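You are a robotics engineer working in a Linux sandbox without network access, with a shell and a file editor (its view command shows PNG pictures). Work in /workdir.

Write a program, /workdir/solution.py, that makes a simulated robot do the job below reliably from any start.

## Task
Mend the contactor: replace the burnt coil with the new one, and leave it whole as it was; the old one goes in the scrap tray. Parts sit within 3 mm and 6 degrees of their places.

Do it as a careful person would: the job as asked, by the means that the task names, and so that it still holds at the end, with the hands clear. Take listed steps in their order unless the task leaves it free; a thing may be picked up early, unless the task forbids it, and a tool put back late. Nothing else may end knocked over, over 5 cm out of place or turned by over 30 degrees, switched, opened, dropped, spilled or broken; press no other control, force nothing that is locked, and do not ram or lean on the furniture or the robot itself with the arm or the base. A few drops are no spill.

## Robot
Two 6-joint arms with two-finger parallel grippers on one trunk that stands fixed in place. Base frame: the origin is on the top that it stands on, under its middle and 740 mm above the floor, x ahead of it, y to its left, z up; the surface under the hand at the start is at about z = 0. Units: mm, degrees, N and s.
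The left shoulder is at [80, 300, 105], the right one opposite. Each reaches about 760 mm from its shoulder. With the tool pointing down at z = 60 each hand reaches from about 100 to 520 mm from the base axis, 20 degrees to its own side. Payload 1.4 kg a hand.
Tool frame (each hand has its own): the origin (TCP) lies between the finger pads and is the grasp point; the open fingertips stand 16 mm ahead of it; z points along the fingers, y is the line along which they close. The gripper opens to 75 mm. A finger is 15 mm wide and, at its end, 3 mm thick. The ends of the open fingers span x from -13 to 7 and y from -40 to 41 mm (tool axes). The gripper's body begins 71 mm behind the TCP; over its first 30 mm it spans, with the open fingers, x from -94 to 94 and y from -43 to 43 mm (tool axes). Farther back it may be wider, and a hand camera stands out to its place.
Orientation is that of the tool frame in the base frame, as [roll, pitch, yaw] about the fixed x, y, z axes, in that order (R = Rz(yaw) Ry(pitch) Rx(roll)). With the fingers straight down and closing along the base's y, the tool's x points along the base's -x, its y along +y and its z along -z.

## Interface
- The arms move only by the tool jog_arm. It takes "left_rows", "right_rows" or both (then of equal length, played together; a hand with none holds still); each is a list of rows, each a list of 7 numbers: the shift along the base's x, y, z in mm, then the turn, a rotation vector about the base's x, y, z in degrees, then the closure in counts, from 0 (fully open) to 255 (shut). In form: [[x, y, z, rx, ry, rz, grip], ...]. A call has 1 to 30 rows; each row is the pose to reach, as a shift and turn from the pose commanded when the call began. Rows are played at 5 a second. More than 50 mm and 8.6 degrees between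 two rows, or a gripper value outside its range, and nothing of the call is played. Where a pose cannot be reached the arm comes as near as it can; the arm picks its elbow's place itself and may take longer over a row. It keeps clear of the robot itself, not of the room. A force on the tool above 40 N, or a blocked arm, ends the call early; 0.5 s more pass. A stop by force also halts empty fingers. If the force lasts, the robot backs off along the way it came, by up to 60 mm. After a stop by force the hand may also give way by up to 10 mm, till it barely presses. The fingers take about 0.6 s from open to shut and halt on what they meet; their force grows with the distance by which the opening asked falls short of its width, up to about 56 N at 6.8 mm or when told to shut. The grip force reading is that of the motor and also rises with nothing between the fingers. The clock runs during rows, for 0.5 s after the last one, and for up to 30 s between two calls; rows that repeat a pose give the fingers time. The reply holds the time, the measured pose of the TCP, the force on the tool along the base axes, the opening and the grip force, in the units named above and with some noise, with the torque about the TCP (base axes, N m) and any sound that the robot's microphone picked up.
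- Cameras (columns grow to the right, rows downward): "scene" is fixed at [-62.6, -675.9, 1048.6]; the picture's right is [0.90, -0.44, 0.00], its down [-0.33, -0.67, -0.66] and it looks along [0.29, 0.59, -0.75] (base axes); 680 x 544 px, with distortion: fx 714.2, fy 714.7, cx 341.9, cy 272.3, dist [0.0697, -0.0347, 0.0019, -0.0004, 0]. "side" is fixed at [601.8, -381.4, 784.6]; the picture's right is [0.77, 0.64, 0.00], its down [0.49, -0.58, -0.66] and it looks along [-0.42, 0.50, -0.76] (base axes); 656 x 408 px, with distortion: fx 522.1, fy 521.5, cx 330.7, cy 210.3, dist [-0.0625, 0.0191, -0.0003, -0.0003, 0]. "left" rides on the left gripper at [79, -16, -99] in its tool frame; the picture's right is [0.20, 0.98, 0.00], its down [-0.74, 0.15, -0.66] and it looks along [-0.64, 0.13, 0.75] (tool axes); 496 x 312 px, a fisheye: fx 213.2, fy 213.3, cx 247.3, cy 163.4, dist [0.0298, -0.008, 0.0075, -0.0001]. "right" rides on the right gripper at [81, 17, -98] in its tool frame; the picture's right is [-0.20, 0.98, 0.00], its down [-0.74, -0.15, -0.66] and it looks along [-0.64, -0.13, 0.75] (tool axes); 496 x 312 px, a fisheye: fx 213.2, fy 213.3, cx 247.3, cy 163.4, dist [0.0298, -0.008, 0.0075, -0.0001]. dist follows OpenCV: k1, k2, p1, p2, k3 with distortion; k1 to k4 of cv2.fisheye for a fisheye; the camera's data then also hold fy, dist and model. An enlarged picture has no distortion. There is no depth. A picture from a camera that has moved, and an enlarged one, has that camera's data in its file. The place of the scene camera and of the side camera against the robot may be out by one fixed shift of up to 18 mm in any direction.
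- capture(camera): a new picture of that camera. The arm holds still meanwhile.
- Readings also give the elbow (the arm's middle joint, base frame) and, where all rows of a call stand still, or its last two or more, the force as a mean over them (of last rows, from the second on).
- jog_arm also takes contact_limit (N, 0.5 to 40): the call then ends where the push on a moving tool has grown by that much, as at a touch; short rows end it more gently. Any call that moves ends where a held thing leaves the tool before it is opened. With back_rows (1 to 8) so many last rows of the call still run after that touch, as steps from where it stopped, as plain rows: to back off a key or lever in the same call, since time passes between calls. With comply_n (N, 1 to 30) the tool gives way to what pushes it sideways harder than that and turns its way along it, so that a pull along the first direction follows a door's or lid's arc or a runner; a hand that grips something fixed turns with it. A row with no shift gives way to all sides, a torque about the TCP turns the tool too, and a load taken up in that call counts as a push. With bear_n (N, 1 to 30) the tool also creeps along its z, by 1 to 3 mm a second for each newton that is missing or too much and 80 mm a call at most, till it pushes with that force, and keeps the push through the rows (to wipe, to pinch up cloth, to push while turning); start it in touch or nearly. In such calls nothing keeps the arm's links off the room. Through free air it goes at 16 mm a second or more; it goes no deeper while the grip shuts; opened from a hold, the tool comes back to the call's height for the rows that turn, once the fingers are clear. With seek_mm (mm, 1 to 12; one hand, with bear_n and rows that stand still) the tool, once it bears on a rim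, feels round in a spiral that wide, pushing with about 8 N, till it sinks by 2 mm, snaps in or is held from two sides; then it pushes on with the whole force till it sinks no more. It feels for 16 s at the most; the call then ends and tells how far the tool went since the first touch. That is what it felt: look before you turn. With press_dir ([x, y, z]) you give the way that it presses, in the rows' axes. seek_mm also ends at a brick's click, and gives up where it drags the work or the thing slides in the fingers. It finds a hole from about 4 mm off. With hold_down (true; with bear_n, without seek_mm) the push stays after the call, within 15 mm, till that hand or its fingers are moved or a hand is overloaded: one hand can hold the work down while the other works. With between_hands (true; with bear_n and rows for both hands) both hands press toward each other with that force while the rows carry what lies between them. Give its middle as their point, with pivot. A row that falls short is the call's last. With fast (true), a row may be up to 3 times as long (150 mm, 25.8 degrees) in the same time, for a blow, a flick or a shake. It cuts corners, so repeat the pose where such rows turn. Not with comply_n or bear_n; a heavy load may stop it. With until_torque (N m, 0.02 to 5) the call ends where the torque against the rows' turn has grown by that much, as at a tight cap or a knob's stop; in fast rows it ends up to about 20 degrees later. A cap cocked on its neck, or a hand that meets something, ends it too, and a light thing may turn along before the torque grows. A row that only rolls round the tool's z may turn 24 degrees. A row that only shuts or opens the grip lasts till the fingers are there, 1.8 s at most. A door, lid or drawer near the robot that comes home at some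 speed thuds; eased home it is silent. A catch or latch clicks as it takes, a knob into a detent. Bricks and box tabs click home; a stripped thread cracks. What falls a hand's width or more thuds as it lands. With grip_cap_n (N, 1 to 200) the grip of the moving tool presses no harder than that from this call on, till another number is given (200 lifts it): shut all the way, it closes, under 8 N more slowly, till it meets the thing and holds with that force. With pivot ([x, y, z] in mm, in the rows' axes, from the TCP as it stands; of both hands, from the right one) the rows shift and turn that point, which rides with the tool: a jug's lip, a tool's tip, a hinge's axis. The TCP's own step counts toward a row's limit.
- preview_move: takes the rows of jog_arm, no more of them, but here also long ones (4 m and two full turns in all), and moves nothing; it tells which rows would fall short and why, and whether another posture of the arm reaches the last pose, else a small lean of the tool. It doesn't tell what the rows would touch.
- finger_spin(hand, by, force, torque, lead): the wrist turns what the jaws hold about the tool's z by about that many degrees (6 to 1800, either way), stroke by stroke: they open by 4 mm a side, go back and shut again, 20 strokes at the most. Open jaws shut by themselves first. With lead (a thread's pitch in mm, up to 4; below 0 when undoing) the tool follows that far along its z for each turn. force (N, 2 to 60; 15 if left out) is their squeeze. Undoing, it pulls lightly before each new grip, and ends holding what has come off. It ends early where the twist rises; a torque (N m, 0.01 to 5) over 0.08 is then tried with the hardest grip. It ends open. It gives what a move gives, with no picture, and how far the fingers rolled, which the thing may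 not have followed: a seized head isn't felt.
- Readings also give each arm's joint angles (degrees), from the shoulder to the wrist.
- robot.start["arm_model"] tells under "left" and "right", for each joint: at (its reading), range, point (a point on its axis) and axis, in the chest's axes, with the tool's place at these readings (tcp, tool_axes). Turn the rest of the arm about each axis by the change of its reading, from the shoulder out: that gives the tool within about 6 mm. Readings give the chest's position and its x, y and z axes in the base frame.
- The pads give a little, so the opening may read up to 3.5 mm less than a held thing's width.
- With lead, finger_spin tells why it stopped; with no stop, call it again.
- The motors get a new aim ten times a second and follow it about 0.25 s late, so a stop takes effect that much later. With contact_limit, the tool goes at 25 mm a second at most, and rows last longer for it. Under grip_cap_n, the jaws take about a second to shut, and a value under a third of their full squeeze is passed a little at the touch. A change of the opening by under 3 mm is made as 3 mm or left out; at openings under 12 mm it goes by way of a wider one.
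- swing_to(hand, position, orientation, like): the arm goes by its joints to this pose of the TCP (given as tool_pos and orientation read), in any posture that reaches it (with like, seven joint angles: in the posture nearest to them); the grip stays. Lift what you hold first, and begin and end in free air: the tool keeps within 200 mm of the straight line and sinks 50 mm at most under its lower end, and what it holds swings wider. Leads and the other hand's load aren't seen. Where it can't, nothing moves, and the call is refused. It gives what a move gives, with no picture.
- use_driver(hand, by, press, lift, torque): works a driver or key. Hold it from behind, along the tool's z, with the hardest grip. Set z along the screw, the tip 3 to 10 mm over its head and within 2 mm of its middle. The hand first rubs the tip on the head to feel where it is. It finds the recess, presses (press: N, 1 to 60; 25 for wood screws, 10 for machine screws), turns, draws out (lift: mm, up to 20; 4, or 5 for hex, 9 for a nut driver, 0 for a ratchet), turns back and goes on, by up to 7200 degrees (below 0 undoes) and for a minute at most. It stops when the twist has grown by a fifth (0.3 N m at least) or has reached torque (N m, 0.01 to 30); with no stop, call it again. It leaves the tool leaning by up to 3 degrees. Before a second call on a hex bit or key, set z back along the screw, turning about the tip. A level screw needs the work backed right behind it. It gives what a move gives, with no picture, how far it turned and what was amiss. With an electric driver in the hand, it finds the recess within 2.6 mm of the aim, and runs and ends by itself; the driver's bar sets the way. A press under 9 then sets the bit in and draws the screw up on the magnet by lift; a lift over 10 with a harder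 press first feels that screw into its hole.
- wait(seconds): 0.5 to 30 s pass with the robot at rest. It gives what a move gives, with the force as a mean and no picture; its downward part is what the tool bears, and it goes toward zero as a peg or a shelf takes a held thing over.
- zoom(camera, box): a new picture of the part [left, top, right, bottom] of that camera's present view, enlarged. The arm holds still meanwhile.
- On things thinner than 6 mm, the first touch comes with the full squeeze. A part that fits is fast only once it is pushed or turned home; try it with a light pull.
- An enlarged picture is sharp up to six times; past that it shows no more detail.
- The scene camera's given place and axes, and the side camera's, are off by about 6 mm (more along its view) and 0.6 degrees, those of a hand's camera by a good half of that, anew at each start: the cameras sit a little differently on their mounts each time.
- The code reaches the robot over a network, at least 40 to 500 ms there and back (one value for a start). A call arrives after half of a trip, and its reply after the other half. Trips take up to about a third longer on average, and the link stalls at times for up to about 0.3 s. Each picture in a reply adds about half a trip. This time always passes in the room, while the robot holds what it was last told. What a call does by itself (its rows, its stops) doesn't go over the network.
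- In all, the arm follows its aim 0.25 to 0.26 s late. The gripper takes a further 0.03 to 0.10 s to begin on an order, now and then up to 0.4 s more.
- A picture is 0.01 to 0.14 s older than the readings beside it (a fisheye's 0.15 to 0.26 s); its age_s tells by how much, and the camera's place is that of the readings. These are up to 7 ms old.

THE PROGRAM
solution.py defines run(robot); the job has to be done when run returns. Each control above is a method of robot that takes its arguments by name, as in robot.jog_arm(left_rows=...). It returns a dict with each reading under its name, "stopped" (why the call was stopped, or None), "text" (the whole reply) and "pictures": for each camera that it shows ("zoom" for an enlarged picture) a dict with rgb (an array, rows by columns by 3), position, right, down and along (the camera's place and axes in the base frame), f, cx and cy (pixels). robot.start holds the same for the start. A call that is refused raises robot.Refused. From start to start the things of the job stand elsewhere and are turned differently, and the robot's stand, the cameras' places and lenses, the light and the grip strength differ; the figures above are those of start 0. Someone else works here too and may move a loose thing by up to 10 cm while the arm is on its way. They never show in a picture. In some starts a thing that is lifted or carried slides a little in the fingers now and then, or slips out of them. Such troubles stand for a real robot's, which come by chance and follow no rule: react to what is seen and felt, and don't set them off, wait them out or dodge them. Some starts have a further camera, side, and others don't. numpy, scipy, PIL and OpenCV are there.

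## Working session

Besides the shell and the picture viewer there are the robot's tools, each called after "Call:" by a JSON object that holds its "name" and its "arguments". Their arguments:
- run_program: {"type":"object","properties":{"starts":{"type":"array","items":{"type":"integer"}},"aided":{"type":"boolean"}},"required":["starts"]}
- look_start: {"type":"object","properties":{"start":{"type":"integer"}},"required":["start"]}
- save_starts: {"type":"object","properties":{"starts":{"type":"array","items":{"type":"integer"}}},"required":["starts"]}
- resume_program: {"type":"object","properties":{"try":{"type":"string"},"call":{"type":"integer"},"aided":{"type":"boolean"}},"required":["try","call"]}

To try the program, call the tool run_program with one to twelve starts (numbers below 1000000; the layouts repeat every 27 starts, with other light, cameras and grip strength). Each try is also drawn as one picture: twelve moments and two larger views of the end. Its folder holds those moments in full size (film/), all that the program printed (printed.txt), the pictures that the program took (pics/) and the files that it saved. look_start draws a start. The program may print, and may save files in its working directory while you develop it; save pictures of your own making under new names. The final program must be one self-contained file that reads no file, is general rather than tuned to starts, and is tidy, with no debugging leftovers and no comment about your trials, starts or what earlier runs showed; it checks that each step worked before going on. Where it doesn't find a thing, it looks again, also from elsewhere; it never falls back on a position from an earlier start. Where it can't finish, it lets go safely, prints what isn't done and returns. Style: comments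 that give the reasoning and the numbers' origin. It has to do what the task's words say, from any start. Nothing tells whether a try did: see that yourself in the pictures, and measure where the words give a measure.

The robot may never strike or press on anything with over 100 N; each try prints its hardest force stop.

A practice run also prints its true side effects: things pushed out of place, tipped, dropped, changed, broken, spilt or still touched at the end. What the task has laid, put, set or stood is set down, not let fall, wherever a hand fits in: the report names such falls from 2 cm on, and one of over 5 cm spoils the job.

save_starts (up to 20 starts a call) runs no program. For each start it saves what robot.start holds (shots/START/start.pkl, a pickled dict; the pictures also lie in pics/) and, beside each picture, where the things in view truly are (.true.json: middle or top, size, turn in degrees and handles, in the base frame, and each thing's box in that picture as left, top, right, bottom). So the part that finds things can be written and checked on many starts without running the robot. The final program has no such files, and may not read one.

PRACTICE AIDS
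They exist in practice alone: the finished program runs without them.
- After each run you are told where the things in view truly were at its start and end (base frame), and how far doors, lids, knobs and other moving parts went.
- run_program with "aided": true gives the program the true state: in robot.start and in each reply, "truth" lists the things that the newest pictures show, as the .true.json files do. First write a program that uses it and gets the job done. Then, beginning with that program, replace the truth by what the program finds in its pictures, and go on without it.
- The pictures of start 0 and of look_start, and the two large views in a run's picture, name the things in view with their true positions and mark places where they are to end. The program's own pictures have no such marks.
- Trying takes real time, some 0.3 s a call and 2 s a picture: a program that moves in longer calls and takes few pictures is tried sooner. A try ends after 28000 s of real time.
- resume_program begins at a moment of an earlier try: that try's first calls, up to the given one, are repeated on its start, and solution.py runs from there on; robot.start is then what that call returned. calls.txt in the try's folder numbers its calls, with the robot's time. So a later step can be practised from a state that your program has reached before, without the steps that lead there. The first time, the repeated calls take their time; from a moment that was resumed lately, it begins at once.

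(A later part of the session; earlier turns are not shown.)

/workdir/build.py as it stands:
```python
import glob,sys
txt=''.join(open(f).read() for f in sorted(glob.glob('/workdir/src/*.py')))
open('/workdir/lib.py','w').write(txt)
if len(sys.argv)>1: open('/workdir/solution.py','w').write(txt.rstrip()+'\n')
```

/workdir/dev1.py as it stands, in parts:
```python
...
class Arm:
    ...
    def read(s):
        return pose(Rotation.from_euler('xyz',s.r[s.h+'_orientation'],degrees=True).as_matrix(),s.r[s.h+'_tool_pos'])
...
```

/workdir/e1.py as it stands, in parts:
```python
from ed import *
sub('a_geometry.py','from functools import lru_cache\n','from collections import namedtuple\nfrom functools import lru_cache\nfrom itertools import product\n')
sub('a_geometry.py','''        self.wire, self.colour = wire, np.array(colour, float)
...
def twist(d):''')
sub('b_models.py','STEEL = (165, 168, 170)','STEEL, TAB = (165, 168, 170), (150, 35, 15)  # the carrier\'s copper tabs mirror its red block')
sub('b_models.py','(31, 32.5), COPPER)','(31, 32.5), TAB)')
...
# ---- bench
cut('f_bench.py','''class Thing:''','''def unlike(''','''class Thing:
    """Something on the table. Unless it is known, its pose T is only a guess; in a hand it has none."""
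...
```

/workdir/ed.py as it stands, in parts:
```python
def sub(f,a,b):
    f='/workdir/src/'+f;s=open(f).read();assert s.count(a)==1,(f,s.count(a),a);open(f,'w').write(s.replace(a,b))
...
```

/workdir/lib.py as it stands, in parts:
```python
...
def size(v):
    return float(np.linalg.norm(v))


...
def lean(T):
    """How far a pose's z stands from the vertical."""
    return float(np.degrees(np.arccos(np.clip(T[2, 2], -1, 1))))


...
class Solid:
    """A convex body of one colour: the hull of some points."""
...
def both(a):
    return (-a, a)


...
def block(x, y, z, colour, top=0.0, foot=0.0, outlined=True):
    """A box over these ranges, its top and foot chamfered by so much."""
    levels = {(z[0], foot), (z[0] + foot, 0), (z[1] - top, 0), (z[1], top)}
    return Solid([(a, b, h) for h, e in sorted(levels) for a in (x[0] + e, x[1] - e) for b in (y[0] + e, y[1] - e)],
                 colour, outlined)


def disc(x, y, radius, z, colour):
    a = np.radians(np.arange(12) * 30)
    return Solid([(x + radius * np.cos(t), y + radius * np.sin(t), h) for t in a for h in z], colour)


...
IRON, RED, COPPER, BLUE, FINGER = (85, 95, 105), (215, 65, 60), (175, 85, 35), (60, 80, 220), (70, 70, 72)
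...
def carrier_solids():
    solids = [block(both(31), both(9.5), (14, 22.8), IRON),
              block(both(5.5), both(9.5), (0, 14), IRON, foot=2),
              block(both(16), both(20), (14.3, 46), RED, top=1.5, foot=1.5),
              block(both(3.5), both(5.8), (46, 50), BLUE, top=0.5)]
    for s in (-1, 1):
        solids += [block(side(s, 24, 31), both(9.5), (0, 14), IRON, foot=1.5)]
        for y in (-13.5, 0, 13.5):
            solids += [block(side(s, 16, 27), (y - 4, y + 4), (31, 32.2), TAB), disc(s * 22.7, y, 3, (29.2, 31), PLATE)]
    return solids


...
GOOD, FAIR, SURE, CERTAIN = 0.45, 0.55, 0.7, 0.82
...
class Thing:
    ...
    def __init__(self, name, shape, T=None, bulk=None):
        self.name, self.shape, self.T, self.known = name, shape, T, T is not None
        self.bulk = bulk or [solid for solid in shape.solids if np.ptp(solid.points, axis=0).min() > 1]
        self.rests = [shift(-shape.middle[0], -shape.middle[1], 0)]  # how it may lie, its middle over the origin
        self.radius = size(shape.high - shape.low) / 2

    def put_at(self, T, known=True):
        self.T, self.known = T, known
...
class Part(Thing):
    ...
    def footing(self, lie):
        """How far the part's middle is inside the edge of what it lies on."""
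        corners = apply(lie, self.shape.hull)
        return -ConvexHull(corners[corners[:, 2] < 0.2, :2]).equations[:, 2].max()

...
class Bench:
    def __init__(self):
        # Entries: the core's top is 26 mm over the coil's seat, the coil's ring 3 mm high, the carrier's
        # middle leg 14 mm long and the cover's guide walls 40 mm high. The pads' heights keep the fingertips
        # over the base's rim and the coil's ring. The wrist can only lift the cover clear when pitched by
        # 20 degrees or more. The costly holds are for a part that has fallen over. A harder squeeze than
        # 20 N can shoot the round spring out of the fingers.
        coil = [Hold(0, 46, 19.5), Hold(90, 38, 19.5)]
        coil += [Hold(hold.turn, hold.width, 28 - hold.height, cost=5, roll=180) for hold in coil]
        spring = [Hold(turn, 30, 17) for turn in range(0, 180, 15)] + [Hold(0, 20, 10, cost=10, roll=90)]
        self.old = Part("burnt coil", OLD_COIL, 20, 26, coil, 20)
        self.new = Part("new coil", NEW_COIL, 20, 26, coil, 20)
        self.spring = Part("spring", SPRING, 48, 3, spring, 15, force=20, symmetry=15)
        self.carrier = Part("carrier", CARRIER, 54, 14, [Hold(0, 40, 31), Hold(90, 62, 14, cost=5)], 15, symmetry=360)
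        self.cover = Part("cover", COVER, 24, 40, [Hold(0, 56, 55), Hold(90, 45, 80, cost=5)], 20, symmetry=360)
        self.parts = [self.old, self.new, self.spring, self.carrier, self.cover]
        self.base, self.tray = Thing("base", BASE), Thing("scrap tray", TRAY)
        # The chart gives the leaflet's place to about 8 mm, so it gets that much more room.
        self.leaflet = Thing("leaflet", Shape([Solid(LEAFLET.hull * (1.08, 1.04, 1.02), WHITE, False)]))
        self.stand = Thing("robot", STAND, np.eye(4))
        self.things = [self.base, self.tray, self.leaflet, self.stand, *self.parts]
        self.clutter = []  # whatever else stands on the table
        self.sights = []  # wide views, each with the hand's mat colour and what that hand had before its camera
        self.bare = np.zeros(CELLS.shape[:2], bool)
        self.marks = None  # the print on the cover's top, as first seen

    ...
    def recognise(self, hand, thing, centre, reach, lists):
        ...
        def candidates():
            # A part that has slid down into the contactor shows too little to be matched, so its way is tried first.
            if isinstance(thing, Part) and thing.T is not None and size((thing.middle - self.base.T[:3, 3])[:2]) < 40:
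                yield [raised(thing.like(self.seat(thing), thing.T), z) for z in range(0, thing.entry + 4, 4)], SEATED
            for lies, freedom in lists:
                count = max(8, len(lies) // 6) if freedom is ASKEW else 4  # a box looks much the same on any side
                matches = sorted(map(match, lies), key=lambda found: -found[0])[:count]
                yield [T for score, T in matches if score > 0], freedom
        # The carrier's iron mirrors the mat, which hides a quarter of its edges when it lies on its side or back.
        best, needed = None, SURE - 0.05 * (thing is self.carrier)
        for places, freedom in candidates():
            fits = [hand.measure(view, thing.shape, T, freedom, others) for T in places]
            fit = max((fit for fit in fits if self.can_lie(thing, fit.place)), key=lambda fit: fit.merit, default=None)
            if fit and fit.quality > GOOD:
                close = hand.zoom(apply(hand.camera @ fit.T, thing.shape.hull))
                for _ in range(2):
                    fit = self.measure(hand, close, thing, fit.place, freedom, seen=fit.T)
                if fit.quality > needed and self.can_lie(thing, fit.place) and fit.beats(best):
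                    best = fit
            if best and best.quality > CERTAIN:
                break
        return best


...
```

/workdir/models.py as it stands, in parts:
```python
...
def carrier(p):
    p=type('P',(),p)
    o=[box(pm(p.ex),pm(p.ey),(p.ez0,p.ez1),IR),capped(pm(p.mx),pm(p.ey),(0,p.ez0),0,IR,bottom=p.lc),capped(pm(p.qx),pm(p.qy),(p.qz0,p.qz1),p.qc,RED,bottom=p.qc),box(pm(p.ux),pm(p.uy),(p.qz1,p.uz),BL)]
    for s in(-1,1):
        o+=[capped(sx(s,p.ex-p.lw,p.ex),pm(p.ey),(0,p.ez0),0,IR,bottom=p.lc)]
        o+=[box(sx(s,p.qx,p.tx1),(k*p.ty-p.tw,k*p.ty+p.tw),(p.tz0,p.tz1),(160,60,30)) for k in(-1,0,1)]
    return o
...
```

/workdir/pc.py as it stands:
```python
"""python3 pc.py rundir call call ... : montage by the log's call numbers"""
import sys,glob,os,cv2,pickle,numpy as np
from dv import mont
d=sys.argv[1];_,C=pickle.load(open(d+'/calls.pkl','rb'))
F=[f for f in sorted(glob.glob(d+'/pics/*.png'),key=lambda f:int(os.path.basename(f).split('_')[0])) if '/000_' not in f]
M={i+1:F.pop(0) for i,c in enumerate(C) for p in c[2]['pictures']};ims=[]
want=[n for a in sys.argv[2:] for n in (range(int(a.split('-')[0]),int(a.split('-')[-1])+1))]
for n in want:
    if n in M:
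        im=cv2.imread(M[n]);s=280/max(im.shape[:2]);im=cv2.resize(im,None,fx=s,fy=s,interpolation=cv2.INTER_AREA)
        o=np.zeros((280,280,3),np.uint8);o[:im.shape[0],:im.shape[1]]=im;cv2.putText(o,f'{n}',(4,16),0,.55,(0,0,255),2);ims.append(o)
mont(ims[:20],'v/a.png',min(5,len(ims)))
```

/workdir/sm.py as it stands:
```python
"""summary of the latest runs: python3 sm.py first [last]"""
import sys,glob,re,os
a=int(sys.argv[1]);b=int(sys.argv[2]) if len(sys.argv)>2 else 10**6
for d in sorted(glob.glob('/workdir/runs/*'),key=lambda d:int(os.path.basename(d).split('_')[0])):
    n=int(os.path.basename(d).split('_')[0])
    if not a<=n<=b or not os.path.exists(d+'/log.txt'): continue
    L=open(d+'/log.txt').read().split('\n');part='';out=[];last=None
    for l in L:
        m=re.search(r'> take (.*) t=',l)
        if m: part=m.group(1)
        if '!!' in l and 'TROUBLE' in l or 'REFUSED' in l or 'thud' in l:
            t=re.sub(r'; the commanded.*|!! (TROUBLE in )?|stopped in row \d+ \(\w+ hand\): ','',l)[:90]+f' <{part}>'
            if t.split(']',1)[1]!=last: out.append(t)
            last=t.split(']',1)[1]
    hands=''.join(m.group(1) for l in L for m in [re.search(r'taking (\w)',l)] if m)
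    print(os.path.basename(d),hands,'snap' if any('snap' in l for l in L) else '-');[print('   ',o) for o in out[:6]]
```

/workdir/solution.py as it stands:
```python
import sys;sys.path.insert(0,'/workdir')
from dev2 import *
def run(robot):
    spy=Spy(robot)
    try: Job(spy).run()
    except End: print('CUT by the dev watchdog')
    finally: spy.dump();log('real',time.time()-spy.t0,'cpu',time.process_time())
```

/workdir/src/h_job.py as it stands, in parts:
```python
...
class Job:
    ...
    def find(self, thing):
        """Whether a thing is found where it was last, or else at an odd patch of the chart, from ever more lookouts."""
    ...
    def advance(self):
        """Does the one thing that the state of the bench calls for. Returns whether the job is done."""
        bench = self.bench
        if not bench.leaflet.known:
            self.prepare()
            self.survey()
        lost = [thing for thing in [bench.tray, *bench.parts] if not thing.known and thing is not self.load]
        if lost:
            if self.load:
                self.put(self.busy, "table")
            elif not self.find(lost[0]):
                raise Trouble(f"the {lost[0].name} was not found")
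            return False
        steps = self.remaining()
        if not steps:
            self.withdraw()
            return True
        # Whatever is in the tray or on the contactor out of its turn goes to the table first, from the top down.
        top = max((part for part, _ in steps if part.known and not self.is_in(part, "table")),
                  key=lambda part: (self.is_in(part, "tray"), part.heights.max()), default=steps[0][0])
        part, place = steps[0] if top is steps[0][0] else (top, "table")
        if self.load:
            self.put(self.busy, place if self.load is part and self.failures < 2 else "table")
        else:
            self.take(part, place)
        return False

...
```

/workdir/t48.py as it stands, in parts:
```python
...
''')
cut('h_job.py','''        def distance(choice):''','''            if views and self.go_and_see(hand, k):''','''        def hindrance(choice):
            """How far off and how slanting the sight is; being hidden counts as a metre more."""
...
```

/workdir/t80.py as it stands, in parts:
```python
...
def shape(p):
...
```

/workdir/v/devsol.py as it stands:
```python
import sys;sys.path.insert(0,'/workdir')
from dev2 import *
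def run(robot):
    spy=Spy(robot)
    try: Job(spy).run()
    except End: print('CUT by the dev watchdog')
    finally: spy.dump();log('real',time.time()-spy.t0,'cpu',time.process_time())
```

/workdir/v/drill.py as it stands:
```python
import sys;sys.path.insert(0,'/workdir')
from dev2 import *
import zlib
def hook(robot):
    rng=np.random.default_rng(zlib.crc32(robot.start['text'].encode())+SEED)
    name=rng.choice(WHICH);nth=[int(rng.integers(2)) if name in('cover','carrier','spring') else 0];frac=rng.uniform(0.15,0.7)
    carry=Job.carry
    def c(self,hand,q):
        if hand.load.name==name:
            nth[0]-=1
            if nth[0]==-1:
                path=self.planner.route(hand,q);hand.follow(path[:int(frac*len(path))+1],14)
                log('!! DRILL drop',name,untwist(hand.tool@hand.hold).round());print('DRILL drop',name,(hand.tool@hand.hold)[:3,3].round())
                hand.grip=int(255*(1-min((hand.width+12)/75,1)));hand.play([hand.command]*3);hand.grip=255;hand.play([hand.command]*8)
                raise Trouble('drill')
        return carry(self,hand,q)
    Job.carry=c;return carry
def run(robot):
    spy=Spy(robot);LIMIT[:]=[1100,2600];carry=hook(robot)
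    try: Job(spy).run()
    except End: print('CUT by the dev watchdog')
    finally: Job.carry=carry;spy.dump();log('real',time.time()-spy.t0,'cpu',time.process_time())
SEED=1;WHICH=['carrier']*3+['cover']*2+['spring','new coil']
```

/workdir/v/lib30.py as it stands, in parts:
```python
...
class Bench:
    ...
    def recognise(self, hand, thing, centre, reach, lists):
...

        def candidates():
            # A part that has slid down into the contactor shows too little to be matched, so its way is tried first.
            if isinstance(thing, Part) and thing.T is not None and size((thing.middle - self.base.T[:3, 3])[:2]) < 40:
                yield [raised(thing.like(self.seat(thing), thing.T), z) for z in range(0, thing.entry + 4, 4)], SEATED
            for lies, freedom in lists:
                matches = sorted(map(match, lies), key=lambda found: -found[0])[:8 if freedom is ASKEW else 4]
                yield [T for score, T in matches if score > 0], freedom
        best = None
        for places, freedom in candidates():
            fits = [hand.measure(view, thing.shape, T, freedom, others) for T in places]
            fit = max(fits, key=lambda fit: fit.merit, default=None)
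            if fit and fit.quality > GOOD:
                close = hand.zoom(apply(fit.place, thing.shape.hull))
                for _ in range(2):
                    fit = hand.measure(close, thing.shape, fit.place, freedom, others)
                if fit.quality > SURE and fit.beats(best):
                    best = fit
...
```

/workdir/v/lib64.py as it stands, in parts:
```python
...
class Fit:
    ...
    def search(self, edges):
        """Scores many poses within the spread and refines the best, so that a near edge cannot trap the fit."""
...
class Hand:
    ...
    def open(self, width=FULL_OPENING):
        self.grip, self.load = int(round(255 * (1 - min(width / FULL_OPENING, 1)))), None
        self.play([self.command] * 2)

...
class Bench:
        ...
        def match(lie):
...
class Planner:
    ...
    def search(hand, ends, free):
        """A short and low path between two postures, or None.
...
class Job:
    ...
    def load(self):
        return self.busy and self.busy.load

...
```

```bash
cd /workdir && python3 - <<'E'
from ed import *
sub('a_geometry.py','''def disc(x, y, radius''','''def bevelled(x, y, z, colour, bevel):
    """A box over these ranges with all twelve edges chamfered."""
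    corners = np.array(list(product(x, y, z)))
    inward = bevel * np.sign(corners.mean(0) - corners)
    return Solid(np.vstack([corners + inward * (1 - axis) for axis in np.eye(3)]), colour)


def disc(x, y, radius''')
sub('b_models.py','block(both(16), both(20), (14.3, 46), RED, top=1.5, foot=1.5)','bevelled(both(16), both(20), (14.1, 46), RED, 1.3)')
sub('f_bench.py','''        self.radius = size(shape.high - shape.low) / 2
''','''        self.radius = size(shape.high - shape.low) / 2
        self.needed = SURE  # the quality from which a search takes a fit for this thing
''')
sub('f_bench.py','''        self.parts = [self.old,''','''        # The carrier's iron mirrors the mat, which hides a quarter of its edges when it lies on its side or back.
        self.carrier.needed -= 0.05
        self.parts = [self.old,''')
sub('f_bench.py','''        # The carrier's iron mirrors the mat, which hides a quarter of its edges when it lies on its side or back.
        best, needed = None, SURE - 0.05 * (thing is self.carrier)
''','''        best = None
''')
sub('f_bench.py','fit.quality > needed and self.can_lie','fit.quality > thing.needed and self.can_lie')
sub('h_job.py','''            elif not self.find(lost[0]):
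''','''            elif not self.find(lost[0]):
                lost[0].needed = max(lost[0].needed - 0.02, FAIR)  # it may show poorly where it lies
''')
E
python3 build.py; awk 'length>120' src/*.py; python3 - <<'E'
import sys;sys.path[:0]=['/workdir','/workdir/v']
import lib,lib64
for L in (lib64,lib):
    c=L.Bench().carrier;print(len(c.grasps),len(c.skin),[(round(L.lean(r)),round(c.footing(r),1)) for r in c.rests])
E
```

```text
288 132 [(0, np.float64(8.0)), (90, np.float64(9.2)), (90, np.float64(9.2)), (180, np.float64(3.0)), (90, np.float64(1.7)), (90, np.float64(1.7)), (90, np.float64(1.7)), (90, np.float64(1.7)), (54, np.float64(4.4)), (54, np.float64(4.4)), (132, np.float64(6.0)), (132, np.float64(6.0))]
288 136 [(0, np.float64(8.0)), (90, np.float64(9.6)), (90, np.float64(9.6)), (180, np.float64(3.0)), (90, np.float64(1.7)), (90, np.float64(1.7)), (90, np.float64(1.7)), (90, np.float64(1.7)), (53, np.float64(4.4)), (53, np.float64(4.4)), (131, np.float64(6.1)), (131, np.float64(6.1))]
```

```bash
cd /workdir && awk -F'[][]' '$2>=283 && $2<=333' runs/064_start2001/log.txt | grep -E 'gap|lower|bear|TROUBLE|leaving|straight' | cut -c1-135; python3 pc.py runs/064_start2001 288-334
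```

```text
[283]     gap 1.46 -0.48
[288]     gap 1.91 -0.67
[291]     gap 0.54 0.55
[293]   lower 3.0 held=False z 49.7 F [ 0.2  1.2 -0.1]
[294]   bear [-2.6 -1.4 -1. ] z 79.4 lean 6.6 F [ 0.1  1.1 -0.2] M [0.04, -0.02, -0.03]
[296] !! TROUBLE in tip_in: the spring has slid over the ring
[300]   leaving seat [297. -19.  48.   0.   0. 106.] q=[39. 22. 96. 57. 68. 97.] hold=[ -0.9   1.2  28.8   8.8  22.1 -47.7]
[302]     gap 2.92 0.00
[303]     gap 5.29 17.24
[304]   straight l to [297.6 -19.1  85.3] short [ 0.2  0.3  0.1 -0.1  0.   0.2] F [-0.2  0.6 -0.2] w 29.0
[306]     gap 1.76 -0.23
[311]     gap 0.84 2.77
[314]     gap 1.45 -0.83
[319]     gap 3.44 6.31
[322]     gap 1.12 2.69
[327]     gap 0.39 1.91
[331] !! TROUBLE in nudge: something is in the hand's way
[333]   leaving table [190. 148.   0.   0.   0.   0.] q=[ 48.  30. 105.  75.  88.  -2.] hold=[  2.   -1.9  20.3  10.5  31.6 -47.8]
```

View /workdir/v/a.png

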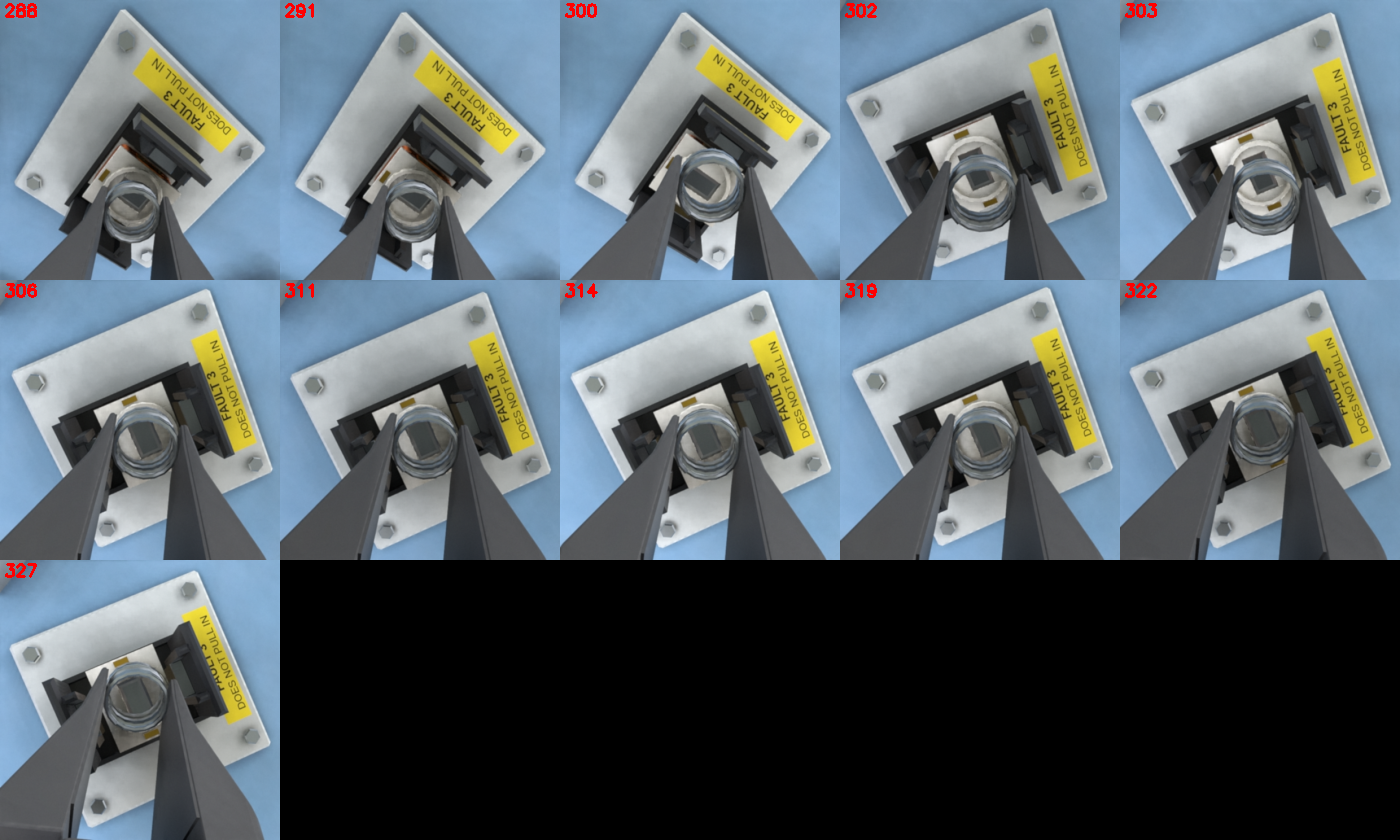

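```bash
cd /workdir && python3 build.py x && cp solution.py v/final65.py && cp v/devsol.py solution.py; df -h /workdir | tail -1
```

```text
/dev/vda        252G  4.1G   78G   5% /
```

Call:
{"name": "run_program", "arguments": {"starts": [2012,2013,2014,2015,2016,2017,2018,2019,2020,2021,2022,2023]}}

```text
start 2012: the program ran to its end; ended at 733 s after 359 calls; force stops 0; side effects: none; picture: runs/065_start2012/film.png
truly, at the start (base frame, mm): new coil middle [324.0, 183.0, 16.0], turned -94.0 degrees; contactor cover middle [350.0, 30.0, 69.0], turned -90.0 degrees; scrap tray top [279.0, -242.0, 3.0], turned -80.0 degrees; scrap tray middle [279.0, -242.0, 18.0], turned -80.0 degrees; leaflet middle [584.0, 129.0, 133.0], turned -104.0 degrees; green coil middle [200.0, -430.0, 25.0], turned 9.0 degrees
truly, at the end (base frame, mm): new coil middle [351.0, 31.0, 36.0], turned -90.0 degrees; return spring middle [351.0, 30.0, 58.0], turned -103.0 degrees; contact carrier middle [350.0, 30.0, 79.0], turned -90.0 degrees; contactor cover middle [350.0, 30.0, 69.0], turned -90.0 degrees; burnt coil middle [280.0, -244.0, 20.0], turned -151.0 degrees; scrap tray top [279.0, -242.0, 3.0], turned -80.0 degrees; green coil middle [200.0, -430.0, 25.0], turned 9.0 degrees; scrap tray middle [279.0, -242.0, 18.0], turned -80.0 degrees
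The contactor is mended, and the burnt coil is in the scrap tray.

start 2013: the program ran to its end; ended at 703 s after 340 calls; force stops 0; side effects: none; picture: runs/065_start2013/film.png
truly, at the start (base frame, mm): new coil middle [273.0, 35.0, 16.0], turned 122.0 degrees; contactor cover middle [350.0, -70.0, 69.0], turned -90.0 degrees; scrap tray top [317.0, -212.0, 3.0], turned -88.0 degrees; scrap tray middle [317.0, -212.0, 18.0], turned -88.0 degrees; leaflet middle [589.0, -162.0, 133.0], turned -86.0 degrees; green coil middle [200.0, -530.0, 25.0], turned 9.0 degrees
truly, at the end (base frame, mm): new coil middle [351.0, -69.0, 36.0], turned 90.0 degrees; contactor cover middle [350.0, -70.0, 69.0], turned -90.0 degrees; burnt coil middle [316.0, -212.0, 20.0], turned -59.0 degrees; scrap tray top [317.0, -212.0, 3.0], turned -88.0 degrees; green coil middle [200.0, -530.0, 25.0], turned 9.0 degrees; scrap tray middle [317.0, -212.0, 18.0], turned -88.0 degrees
The contactor is mended, and the burnt coil is in the scrap tray.

start 2014: the program ran to its end; ended at 761 s after 362 calls; force stops 0; side effects: none; picture: runs/065_start2014/film.png
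truly, at the start (base frame, mm): new coil middle [357.0, 138.0, 16.0], turned -105.0 degrees; contactor cover middle [350.0, -20.0, 69.0], turned -90.0 degrees; scrap tray top [464.0, -321.0, 3.0], turned -126.0 degrees; scrap tray middle [464.0, -321.0, 18.0], turned -126.0 degrees; leaflet middle [540.0, 108.0, 133.0], turned -85.0 degrees; green coil middle [200.0, -480.0, 25.0], turned 9.0 degrees
truly, at the end (base frame, mm): new coil middle [351.0, -19.0, 36.0], turned -90.0 degrees; contactor cover middle [350.0, -20.0, 69.0], turned -90.0 degrees; burnt coil middle [463.0, -320.0, 20.0], turned -89.0 degrees; scrap tray top [464.0, -321.0, 3.0], turned -126.0 degrees; green coil middle [200.0, -480.0, 25.0], turned 9.0 degrees; scrap tray middle [464.0, -321.0, 18.0], turned -126.0 degrees
The contactor is mended, and the burnt coil is in the scrap tray.

start 2015: the program ran to its end; ended at 662 s after 348 calls; force stops 0; side effects: none; picture: runs/065_start2015/film.png
truly, at the start (base frame, mm): new coil middle [322.0, 100.0, 16.0], turned 112.0 degrees; contactor cover middle [350.0, -20.0, 69.0], turned -90.0 degrees; scrap tray top [311.0, -299.0, 3.0], turned -69.0 degrees; scrap tray middle [311.0, -299.0, 18.0], turned -69.0 degrees; leaflet middle [532.0, 43.0, 133.0], turned -93.0 degrees; green coil middle [200.0, -480.0, 25.0], turned 9.0 degrees
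truly, at the end (base frame, mm): new coil middle [351.0, -19.0, 36.0], turned 90.0 degrees; contactor cover middle [350.0, -20.0, 69.0], turned -90.0 degrees; burnt coil middle [309.0, -299.0, 20.0], turned -89.0 degrees; scrap tray top [311.0, -299.0, 3.0], turned -69.0 degrees; green coil middle [200.0, -480.0, 25.0], turned 9.0 degrees; scrap tray middle [311.0, -299.0, 18.0], turned -69.0 degrees
The contactor is mended, and the burnt coil is in the scrap tray.

start 2016: the program ran to its end; ended at 596 s after 340 calls; force stops 0; side effects: none; picture: runs/065_start2016/film.png
truly, at the start (base frame, mm): new coil middle [369.0, 79.0, 16.0], turned -155.0 degrees; contactor cover middle [350.0, -20.0, 69.0], turned -90.0 degrees; scrap tray top [312.0, -243.0, 3.0], turned -56.0 degrees; scrap tray middle [312.0, -243.0, 18.0], turned -56.0 degrees; leaflet middle [606.0, -134.0, 133.0], turned -92.0 degrees; green coil middle [200.0, -480.0, 25.0], turned 9.0 degrees
truly, at the end (base frame, mm): new coil middle [351.0, -19.0, 36.0], turned -90.0 degrees; return spring middle [352.0, -19.0, 58.0], turned -92.0 degrees; contact carrier middle [351.0, -19.0, 79.0], turned -90.0 degrees; contactor cover middle [350.0, -20.0, 69.0], turned -90.0 degrees; burnt coil middle [311.0, -242.0, 20.0], turned -62.0 degrees; scrap tray top [312.0, -243.0, 3.0], turned -56.0 degrees; green coil middle [200.0, -480.0, 25.0], turned 9.0 degrees; scrap tray middle [312.0, -243.0, 18.0], turned -56.0 degrees
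The contactor is mended, and the burnt coil is in the scrap tray.

start 2017: the program ran to its end; ended at 620 s after 329 calls; force stops 0; side effects: none; picture: runs/065_start2017/film.png
truly, at the start (base frame, mm): new coil middle [221.0, 170.0, 16.0], turned -17.0 degrees; contactor cover middle [300.0, 80.0, 69.0], turned -90.0 degrees; scrap tray top [339.0, -93.0, 3.0], turned -74.0 degrees; scrap tray middle [339.0, -93.0, 18.0], turned -74.0 degrees; green coil middle [150.0, -380.0, 25.0], turned 9.0 degrees; leaflet middle [526.0, 46.0, 133.0], turned -91.0 degrees
truly, at the end (base frame, mm): new coil middle [301.0, 79.0, 36.0], turned -90.0 degrees; return spring middle [301.0, 79.0, 58.0], turned -94.0 degrees; contactor cover middle [300.0, 80.0, 69.0], turned -90.0 degrees; burnt coil middle [339.0, -89.0, 20.0], turned -147.0 degrees; scrap tray top [339.0, -93.0, 3.0], turned -74.0 degrees; green coil middle [150.0, -380.0, 25.0], turned 9.0 degrees
The contactor is mended, and the burnt coil is in the scrap tray.

start 2018: the program ran to its end; ended at 612 s after 350 calls; force stops 0; side effects: none; picture: runs/065_start2018/film.png
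truly, at the start (base frame, mm): new coil middle [383.0, 132.0, 16.0], turned 51.0 degrees; contactor cover middle [350.0, 30.0, 69.0], turned -90.0 degrees; scrap tray top [270.0, -194.0, 3.0], turned -78.0 degrees; scrap tray middle [270.0, -194.0, 18.0], turned -78.0 degrees; green coil middle [200.0, -430.0, 25.0], turned 9.0 degrees; leaflet middle [617.0, -7.0, 133.0], turned -85.0 degrees
truly, at the end (base frame, mm): new coil middle [351.0, 29.0, 36.0], turned 90.0 degrees; return spring middle [351.0, 30.0, 58.0], turned -93.0 degrees; contact carrier middle [350.0, 30.0, 79.0], turned -90.0 degrees; contactor cover middle [350.0, 30.0, 69.0], turned -90.0 degrees; burnt coil middle [270.0, -195.0, 20.0], turned -152.0 degrees; scrap tray top [270.0, -194.0, 3.0], turned -78.0 degrees; green coil middle [200.0, -430.0, 25.0], turned 9.0 degrees; scrap tray middle [270.0, -194.0, 18.0], turned -78.0 degrees
The contactor is mended, and the burnt coil is in the scrap tray.

start 2019: the program ran to its end; ended at 709 s after 365 calls; force stops 0; side effects: none; picture: runs/065_start2019/film.png
truly, at the start (base frame, mm): new coil middle [428.0, 186.0, 16.0], turned -110.0 degrees; contactor cover middle [350.0, 80.0, 69.0], turned -90.0 degrees; scrap tray top [330.0, -239.0, 3.0], turned -90.0 degrees; scrap tray middle [330.0, -239.0, 18.0], turned -90.0 degrees; green coil middle [200.0, -380.0, 25.0], turned 9.0 degrees; leaflet middle [614.0, 51.0, 133.0], turned -84.0 degrees
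truly, at the end (base frame, mm): new coil middle [351.0, 79.0, 36.0], turned -90.0 degrees; return spring middle [351.0, 79.0, 58.0], turned -94.0 degrees; contact carrier middle [351.0, 80.0, 79.0], turned -90.0 degrees; contactor cover middle [350.0, 80.0, 69.0], turned -90.0 degrees; burnt coil middle [330.0, -238.0, 20.0], turned 1.0 degrees; scrap tray top [330.0, -239.0, 3.0], turned -90.0 degrees; green coil middle [200.0, -380.0, 25.0], turned 9.0 degrees; scrap tray middle [330.0, -239.0, 18.0], turned -90.0 degrees
The contactor is mended, and the burnt coil is in the scrap tray.

start 2020: the program ran to its end; ended at 760 s after 435 calls; force stops 0; side effects: none; picture: runs/065_start2020/film.png
truly, at the start (base frame, mm): new coil middle [241.0, 107.0, 16.0], turned 104.0 degrees; contactor cover middle [300.0, -70.0, 69.0], turned -90.0 degrees; scrap tray top [409.0, -377.0, 3.0], turned -84.0 degrees; scrap tray middle [409.0, -377.0, 18.0], turned -84.0 degrees; leaflet middle [572.0, -55.0, 133.0], turned -94.0 degrees; green coil middle [150.0, -530.0, 25.0], turned 9.0 degrees
truly, at the end (base frame, mm): new coil middle [301.0, -69.0, 36.0], turned 90.0 degrees; contactor cover middle [300.0, -70.0, 69.0], turned -90.0 degrees; burnt coil middle [406.0, -376.0, 20.0], turned -1.0 degrees; scrap tray top [409.0, -377.0, 3.0], turned -84.0 degrees; green coil middle [150.0, -530.0, 25.0], turned 9.0 degrees; scrap tray middle [409.0, -377.0, 18.0], turned -84.0 degrees
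The contactor is mended, and the burnt coil is in the scrap tray.

start 2021: the program ran to its end; ended at 797 s after 381 calls; force stops 0; side effects: none; picture: runs/065_start2021/film.png
truly, at the start (base frame, mm): new coil middle [275.0, 223.0, 16.0], turned 53.0 degrees; contactor cover middle [350.0, -20.0, 69.0], turned -90.0 degrees; scrap tray top [356.0, -321.0, 3.0], turned -119.0 degrees; scrap tray middle [356.0, -321.0, 18.0], turned -119.0 degrees; green coil middle [200.0, -480.0, 25.0], turned 9.0 degrees; leaflet middle [606.0, -16.0, 133.0], turned -84.0 degrees
truly, at the end (base frame, mm): new coil middle [351.0, -19.0, 36.0], turned 90.0 degrees; return spring middle [351.0, -20.0, 58.0], turned -93.0 degrees; contact carrier middle [350.0, -20.0, 79.0], turned -91.0 degrees; contactor cover middle [350.0, -20.0, 69.0], turned -90.0 degrees; burnt coil middle [355.0, -320.0, 20.0], turned -89.0 degrees; scrap tray top [356.0, -321.0, 3.0], turned -119.0 degrees; green coil middle [200.0, -480.0, 25.0], turned 9.0 degrees; scrap tray middle [356.0, -321.0, 18.0], turned -119.0 degrees
The contactor is mended, and the burnt coil is in the scrap tray.

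start 2022: the program ran to its end; ended at 680 s after 406 calls; force stops 0; side effects: none; picture: runs/065_start2022/film.png
truly, at the start (base frame, mm): new coil middle [454.0, -63.0, 16.0], turned 157.0 degrees; contactor cover middle [350.0, -70.0, 69.0], turned -90.0 degrees; scrap tray top [413.0, -218.0, 3.0], turned -95.0 degrees; scrap tray middle [413.0, -218.0, 18.0], turned -95.0 degrees; green coil middle [200.0, -530.0, 25.0], turned 9.0 degrees; leaflet middle [627.0, -64.0, 133.0], turned -90.0 degrees
truly, at the end (base frame, mm): new coil middle [351.0, -71.0, 36.0], turned 90.0 degrees; return spring middle [351.0, -71.0, 58.0], turned -121.0 degrees; contact carrier middle [350.0, -70.0, 79.0], turned -90.0 degrees; contactor cover middle [350.0, -70.0, 69.0], turned -90.0 degrees; burnt coil middle [412.0, -218.0, 20.0], turned -93.0 degrees; scrap tray top [413.0, -218.0, 3.0], turned -95.0 degrees; green coil middle [200.0, -530.0, 25.0], turned 9.0 degrees; scrap tray middle [413.0, -218.0, 18.0], turned -95.0 degrees
The contactor is mended, and the burnt coil is in the scrap tray.

start 2023: the program ran to its end; ended at 667 s after 366 calls; force stops 0; side effects: none; picture: runs/065_start2023/film.png
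truly, at the start (base frame, mm): new coil middle [393.0, 140.0, 16.0], turned -146.0 degrees; contactor cover middle [300.0, -20.0, 69.0], turned -90.0 degrees; scrap tray top [391.0, -304.0, 3.0], turned -98.0 degrees; scrap tray middle [391.0, -304.0, 18.0], turned -98.0 degrees; leaflet middle [550.0, 21.0, 133.0], turned -91.0 degrees; green coil middle [150.0, -480.0, 25.0], turned 9.0 degrees
truly, at the end (base frame, mm): new coil middle [301.0, -21.0, 36.0], turned -90.0 degrees; return spring middle [301.0, -20.0, 58.0], turned -92.0 degrees; contact carrier middle [299.0, -20.0, 79.0], turned -90.0 degrees; contactor cover middle [300.0, -20.0, 69.0], turned -90.0 degrees; burnt coil middle [390.0, -305.0, 20.0], turned -95.0 degrees; scrap tray top [391.0, -304.0, 3.0], turned -98.0 degrees; green coil middle [150.0, -480.0, 25.0], turned 9.0 degrees; scrap tray middle [391.0, -304.0, 18.0], turned -98.0 degrees
The contactor is mended, and the burnt coil is in the scrap tray.
```

```bash
cd /workdir && python3 sm.py 065 | cut -c1-160; cat > t126.py <<'E'
import glob,re,sys
for f in sorted(glob.glob(f'runs/{sys.argv[1]}*/log.txt')):
    L=open(f).read().split('\n');o=[]
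    for i,l in enumerate(L):
        m=re.match(r'\[(\d+)\] > (find|way_round|shove) (.*) t=',l)
        if m:
            e=next((int(x[1:x.index(']')]) for x in L[i+1:] if re.match(r'\[\d+\] > (find|take|put|shove)',x)),0)-int(m.group(1))
            if int(m.group(1))>60 or e>20: o.append(f'{m.group(2)} {m.group(3)} {m.group(1)}+{e}')
        if '> tip_in' in l: o.append('z'+next(re.search(r' z ([\d.]+)',x).group(1) for x in L[i:] if '  lower' in x))
        if '  feel' in l: o.append('feel'+l[:l.index(']')+1])
    print(f[9:-8],o)
E
python3 t126.py 065
```

```text
065_start2017 llllrlll snap
065_start2015 rrrrlrrr snap
065_start2022 rrrrrrrrrr snap
    [153] straight: the held thing left the tool <burnt coil tray>
    [298] tip_in: the spring has slid over the ring <spring seat>
065_start2014 rrrrlrrr snap
065_start2013 rrrrrrrr snap
065_start2019 lllrllll snap
065_start2018 lrllllrl snap
065_start2021 lrrrrlrrl snap
065_start2016 lrrrlrrl snap
065_start2012 llrlllrrll snap
    [193] carry: the held thing left the tool <new coil seat>
065_start2023 rrlrllrrr snap
065_start2020 rrrrrrrrrrrr snap
    [120] carry: the held thing left the tool <spring table>
    [138] straight: the held thing left the tool <burnt coil tray>
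start2012 ['find new coil 196+2', 'find spring 247+2', 'z51.4']
start2013 ['z50.1']
start2014 ['z51.4']
start2015 ['z50.0']
start2016 ['z51.6']
start2017 ['z50.6']
start2018 ['z51.5']
start2019 ['find new coil 35+28', 'z50.6']
start2020 ['find spring 123+3', 'find burnt coil 141+5', 'find burnt coil 205+2', 'z50.4', 'z50.3']
start2021 ['z50.4']
start2022 ['find burnt coil 156+2', 'find spring 232+33', 'z53.0', 'z49.8']
start2023 ['z51.4', 'find cover 294+2']
```

```bash
cd /workdir && awk -F'[][]' '$2>=288 && $2<=298' runs/065_start2022/log.txt | grep -E 'gap|lower|bear|TROUBLE|leaving|straight|nudge' | cut -c1-135; python3 - <<'E'
import pickle
_,C=pickle.load(open('/workdir/runs/065_start2022/calls.pkl','rb'))
for i in range(291,298):
    n,k,r=C[i]
    if n=='jog_arm': print(i+1,[round(x,1) for x in k['right_rows'][-1][:3]],r['right_tool_pos'])
E
grep -E '^\[[0-9]+\] (> (take|put|find|way|shove)|!!)' runs/065_start2020/log.txt | sed -e 's/ t=.*//' | cut -c1-50 | tr '\n' ';'; grep 'in seat spring' runs/065_start2020/log.txt | tail -8 | head -4
```

```text
[289]   nudge z 78.6 short [-0.2 -0.1  1.  -0.4  0.3 -0.1] F [3.1 1.5 1.1] fr [-1.  -0.6  0.7  0.1]
[290]     gap 0.48 -1.52
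[292]   nudge z 79.1 short [ 0.2 -0.3 -0.5 -0.6  0.9 -0.4] F [2.8 0.9 0.7] fr [-1.  -0.6  0.7  0.1]
[293]     gap 1.12 0.28
[295]   lower 3.8 held=False z 53.0 F [0.8 1.3 0.3]
[296]   bear [ 3.   0.1 -1. ] z 77.1 lean 6.9 F [-3.2 -0.7 -0.6] M [0.02, 0.05, 0.01]
[298] !! TROUBLE in tip_in: the spring has slid over the ring
292 [-0.1, 0.1, 0.4] [348.7, -70.7, 80.0]
294 [-0.7, -0.3, -8.5] [348.1, -70.9, 75.5]
295 [0.1, 0.2, 4.5] [349.4, -69.8, 77.9]
296 [14.7, 1.4, -1.5] [357.3, -68.6, 77.6]
297 [6.5, 1.1, -6.0] [364.0, -69.3, 75.0]
298 [-5.2, -0.8, 7.2] [363.3, -68.7, 75.4]
[31] > find scrap tray;[41] > find new coil;[47] > take cover table;[60] !! jog_arm None ['heard: pop'];[62] > put right table;[77] > take carrier table;[90] > put right table;[106] > take spring table;[119] > put right table;[120] !! jog_arm stopped in row 14 (right hand): t;[120] !! TROUBLE in carry: stopped in row 14 (righ;[123] > find spring;[126] > take burnt coil tray;[138] !! jog_arm stopped in row 13 (right hand): t;[138] !! TROUBLE in straight: stopped in row 13 (r;[141] > find burnt coil;[146] > take burnt coil tray;[158] > put right table;[176] > take burnt coil tray;[189] > put right tray;[205] > find burnt coil;[207] > take burnt coil tray;[221] > put right tray;[237] > take new coil seat;[252] > put right seat;[276] > take spring seat;[294] > put right seat;[317] > take spring seat;[330] > put right seat;[346] > take carrier seat;[363] > put right seat;[390] > take cover seat;[403] > put right seat;[430] !! jog_arm None ['heard: snap'];[106]   in seat spring True [0. 0. 0. 0. 0. 0.]
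[317]   in seat spring False [-0.2  2.6 -1.1  0.2  0.3  0. ]
[346]   in seat spring True [ 1.6  1.1 -0.2  0.2 -0.2  0. ]
[363]   in seat spring True [ 1.6  1.1 -0.2  0.2 -0.2  0. ]
```

```bash
cd /workdir && sed -e "s/^SEED=.*/SEED=7;WHICH=['carrier']/" v/drill.py > solution.py; tail -1 solution.py
```

```text
SEED=7;WHICH=['carrier']
```

Call:
{"name": "run_program", "arguments": {"starts": [2000,2003,2006,2009,2013,2016,2019,2023]}}

```text
start 2000: the program ran to its end; ended at 991 s after 431 calls; force stops 0; side effects: none; picture: runs/066_start2000/film.png
truly, at the start (base frame, mm): new coil middle [449.0, 88.0, 16.0], turned 144.0 degrees; contactor cover middle [350.0, 80.0, 69.0], turned -90.0 degrees; scrap tray top [263.0, -184.0, 3.0], turned -90.0 degrees; scrap tray middle [263.0, -184.0, 18.0], turned -90.0 degrees; green coil middle [200.0, -380.0, 25.0], turned 9.0 degrees; leaflet middle [603.0, 7.0, 133.0], turned -90.0 degrees
truly, at the end (base frame, mm): new coil middle [351.0, 79.0, 36.0], turned 90.0 degrees; contact carrier middle [351.0, 81.0, 79.0], turned -90.0 degrees; contactor cover middle [350.0, 80.0, 69.0], turned -90.0 degrees; burnt coil middle [262.0, -181.0, 20.0], turned -151.0 degrees; scrap tray top [263.0, -184.0, 3.0], turned -90.0 degrees; green coil middle [200.0, -380.0, 25.0], turned 9.0 degrees; scrap tray middle [263.0, -184.0, 18.0], turned -90.0 degrees
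DRILL drop carrier [400. 213. 106.]
The contactor is mended, and the burnt coil is in the scrap tray.

start 2003: the program ran to its end; ended at 672 s after 394 calls; force stops 0; side effects: none; picture: runs/066_start2003/film.png
truly, at the start (base frame, mm): new coil middle [454.0, -113.0, 16.0], turned 166.0 degrees; contactor cover middle [350.0, 30.0, 69.0], turned -90.0 degrees; scrap tray top [273.0, -230.0, 3.0], turned -124.0 degrees; scrap tray middle [273.0, -230.0, 18.0], turned -124.0 degrees; green coil middle [200.0, -430.0, 25.0], turned 9.0 degrees; leaflet middle [620.0, 111.0, 133.0], turned -92.0 degrees
truly, at the end (base frame, mm): new coil middle [351.0, 30.0, 36.0], turned 90.0 degrees; return spring middle [351.0, 30.0, 58.0], turned -93.0 degrees; contact carrier middle [349.0, 30.0, 79.0], turned -90.0 degrees; contactor cover middle [350.0, 30.0, 69.0], turned -91.0 degrees; burnt coil middle [275.0, -231.0, 20.0], turned -152.0 degrees; scrap tray top [273.0, -230.0, 3.0], turned -124.0 degrees; green coil middle [200.0, -430.0, 25.0], turned 9.0 degrees; scrap tray middle [273.0, -230.0, 18.0], turned -124.0 degrees
DRILL drop carrier [232. -36.  49.]
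The contactor is mended, and the burnt coil is in the scrap tray.

start 2006: the program ran to its end; ended at 671 s after 387 calls; force stops 0; side effects: none; picture: runs/066_start2006/film.png
truly, at the start (base frame, mm): new coil middle [215.0, 145.0, 16.0], turned 87.0 degrees; contactor cover middle [250.0, 30.0, 69.0], turned -90.0 degrees; scrap tray top [346.0, -267.0, 3.0], turned -77.0 degrees; scrap tray middle [346.0, -267.0, 18.0], turned -77.0 degrees; leaflet middle [486.0, 91.0, 133.0], turned -86.0 degrees; green coil middle [100.0, -430.0, 25.0], turned 9.0 degrees
truly, at the end (base frame, mm): new coil middle [251.0, 29.0, 36.0], turned 90.0 degrees; contact carrier middle [249.0, 30.0, 79.0], turned -90.0 degrees; contactor cover middle [250.0, 30.0, 69.0], turned -90.0 degrees; burnt coil middle [344.0, -266.0, 20.0], turned -93.0 degrees; scrap tray top [346.0, -267.0, 3.0], turned -77.0 degrees; green coil middle [100.0, -430.0, 25.0], turned 9.0 degrees; scrap tray middle [346.0, -267.0, 18.0], turned -77.0 degrees
DRILL drop carrier [280. 282.  91.]
The contactor is mended, and the burnt coil is in the scrap tray.

start 2009: the program ran to its end; ended at 776 s after 430 calls; force stops 0; side effects: none; picture: runs/066_start2009/film.png
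truly, at the start (base frame, mm): new coil middle [270.0, 220.0, 16.0], turned 146.0 degrees; contactor cover middle [300.0, -20.0, 69.0], turned -90.0 degrees; scrap tray top [358.0, -297.0, 3.0], turned -118.0 degrees; scrap tray middle [358.0, -297.0, 18.0], turned -118.0 degrees; leaflet middle [563.0, 49.0, 133.0], turned -95.0 degrees; green coil middle [150.0, -480.0, 25.0], turned 9.0 degrees
truly, at the end (base frame, mm): new coil middle [301.0, -19.0, 36.0], turned 90.0 degrees; return spring middle [301.0, -20.0, 58.0], turned -92.0 degrees; contact carrier middle [299.0, -21.0, 79.0], turned -90.0 degrees; contactor cover middle [300.0, -20.0, 69.0], turned -90.0 degrees; burnt coil middle [356.0, -296.0, 20.0], turned -90.0 degrees; scrap tray top [358.0, -297.0, 3.0], turned -118.0 degrees; green coil middle [150.0, -480.0, 25.0], turned 9.0 degrees; scrap tray middle [358.0, -297.0, 18.0], turned -118.0 degrees
DRILL drop carrier [ 291. -199.   91.]
The contactor is mended, and the burnt coil is in the scrap tray.

start 2013: the program ran to its end; ended at 883 s after 396 calls; force stops 0; side effects: none; picture: runs/066_start2013/film.png
truly, at the start (base frame, mm): new coil middle [273.0, 35.0, 16.0], turned 122.0 degrees; contactor cover middle [350.0, -70.0, 69.0], turned -90.0 degrees; scrap tray top [317.0, -212.0, 3.0], turned -88.0 degrees; scrap tray middle [317.0, -212.0, 18.0], turned -88.0 degrees; leaflet middle [589.0, -162.0, 133.0], turned -86.0 degrees; green coil middle [200.0, -530.0, 25.0], turned 9.0 degrees
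truly, at the end (base frame, mm): new coil middle [351.0, -69.0, 36.0], turned 90.0 degrees; contact carrier middle [349.0, -70.0, 79.0], turned -90.0 degrees; contactor cover middle [350.0, -70.0, 69.0], turned -90.0 degrees; burnt coil middle [317.0, -213.0, 20.0], turned -58.0 degrees; scrap tray top [317.0, -212.0, 3.0], turned -88.0 degrees; green coil middle [200.0, -530.0, 25.0], turned 9.0 degrees; scrap tray middle [317.0, -212.0, 18.0], turned -88.0 degrees
DRILL drop carrier [352.  96.  30.]
The contactor is mended, and the burnt coil is in the scrap tray.

start 2016: the program ran to its end; ended at 985 s after 523 calls; force stops 0; side effects: none; picture: runs/066_start2016/film.png
truly, at the start (base frame, mm): new coil middle [369.0, 79.0, 16.0], turned -155.0 degrees; contactor cover middle [350.0, -20.0, 69.0], turned -90.0 degrees; scrap tray top [312.0, -243.0, 3.0], turned -56.0 degrees; scrap tray middle [312.0, -243.0, 18.0], turned -56.0 degrees; leaflet middle [606.0, -134.0, 133.0], turned -92.0 degrees; green coil middle [200.0, -480.0, 25.0], turned 9.0 degrees
truly, at the end (base frame, mm): new coil middle [351.0, -19.0, 36.0], turned -90.0 degrees; contact carrier middle [350.0, -21.0, 79.0], turned -90.0 degrees; contactor cover middle [350.0, -20.0, 69.0], turned -90.0 degrees; burnt coil middle [309.0, -245.0, 20.0], turned -92.0 degrees; scrap tray top [312.0, -243.0, 3.0], turned -56.0 degrees; green coil middle [200.0, -480.0, 25.0], turned 9.0 degrees; scrap tray middle [312.0, -243.0, 18.0], turned -56.0 degrees
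DRILL drop carrier [327.   1.  90.]
The contactor is mended, and the burnt coil is in the scrap tray.

start 2019: the program ran to its end; ended at 956 s after 459 calls; force stops 0; side effects: none; picture: runs/066_start2019/film.png
truly, at the start (base frame, mm): new coil middle [428.0, 186.0, 16.0], turned -110.0 degrees; contactor cover middle [350.0, 80.0, 69.0], turned -90.0 degrees; scrap tray top [330.0, -239.0, 3.0], turned -90.0 degrees; scrap tray middle [330.0, -239.0, 18.0], turned -90.0 degrees; green coil middle [200.0, -380.0, 25.0], turned 9.0 degrees; leaflet middle [614.0, 51.0, 133.0], turned -84.0 degrees
truly, at the end (base frame, mm): new coil middle [351.0, 80.0, 36.0], turned -90.0 degrees; return spring middle [351.0, 80.0, 58.0], turned -95.0 degrees; contact carrier middle [350.0, 80.0, 79.0], turned -90.0 degrees; contactor cover middle [350.0, 80.0, 69.0], turned -90.0 degrees; burnt coil middle [330.0, -238.0, 20.0], turned 0.0 degrees; scrap tray top [330.0, -239.0, 3.0], turned -90.0 degrees; green coil middle [200.0, -380.0, 25.0], turned 9.0 degrees; scrap tray middle [330.0, -239.0, 18.0], turned -90.0 degrees
DRILL drop carrier [356.  19.  81.]
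The contactor is mended, and the burnt coil is in the scrap tray.

start 2023: the program ran to its end; ended at 844 s after 338 calls; force stops 0; side effects: none; picture: runs/066_start2023/film.png
truly, at the start (base frame, mm): new coil middle [393.0, 140.0, 16.0], turned -146.0 degrees; contactor cover middle [300.0, -20.0, 69.0], turned -90.0 degrees; scrap tray top [391.0, -304.0, 3.0], turned -98.0 degrees; scrap tray middle [391.0, -304.0, 18.0], turned -98.0 degrees; leaflet middle [550.0, 21.0, 133.0], turned -91.0 degrees; green coil middle [150.0, -480.0, 25.0], turned 9.0 degrees
truly, at the end (base frame, mm): new coil middle [276.0, 156.0, 16.0], turned 10.0 degrees; return spring middle [318.0, -458.0, 10.0], turned -164.0 degrees; contact carrier middle [310.0, -161.0, 25.0], turned 119.0 degrees; contactor cover middle [219.0, 146.0, 45.0], turned 1.0 degrees; burnt coil middle [389.0, -304.0, 20.0], turned -95.0 degrees; scrap tray top [391.0, -304.0, 3.0], turned -98.0 degrees; green coil middle [150.0, -480.0, 25.0], turned 9.0 degrees; scrap tray middle [391.0, -304.0, 18.0], turned -98.0 degrees
DRILL drop carrier [316. -50.  92.]
Giving up (the fingers did not close on the new coil). Not done: new coil into its seat, spring into its seat, carrier into its seat, cover into its seat.
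```

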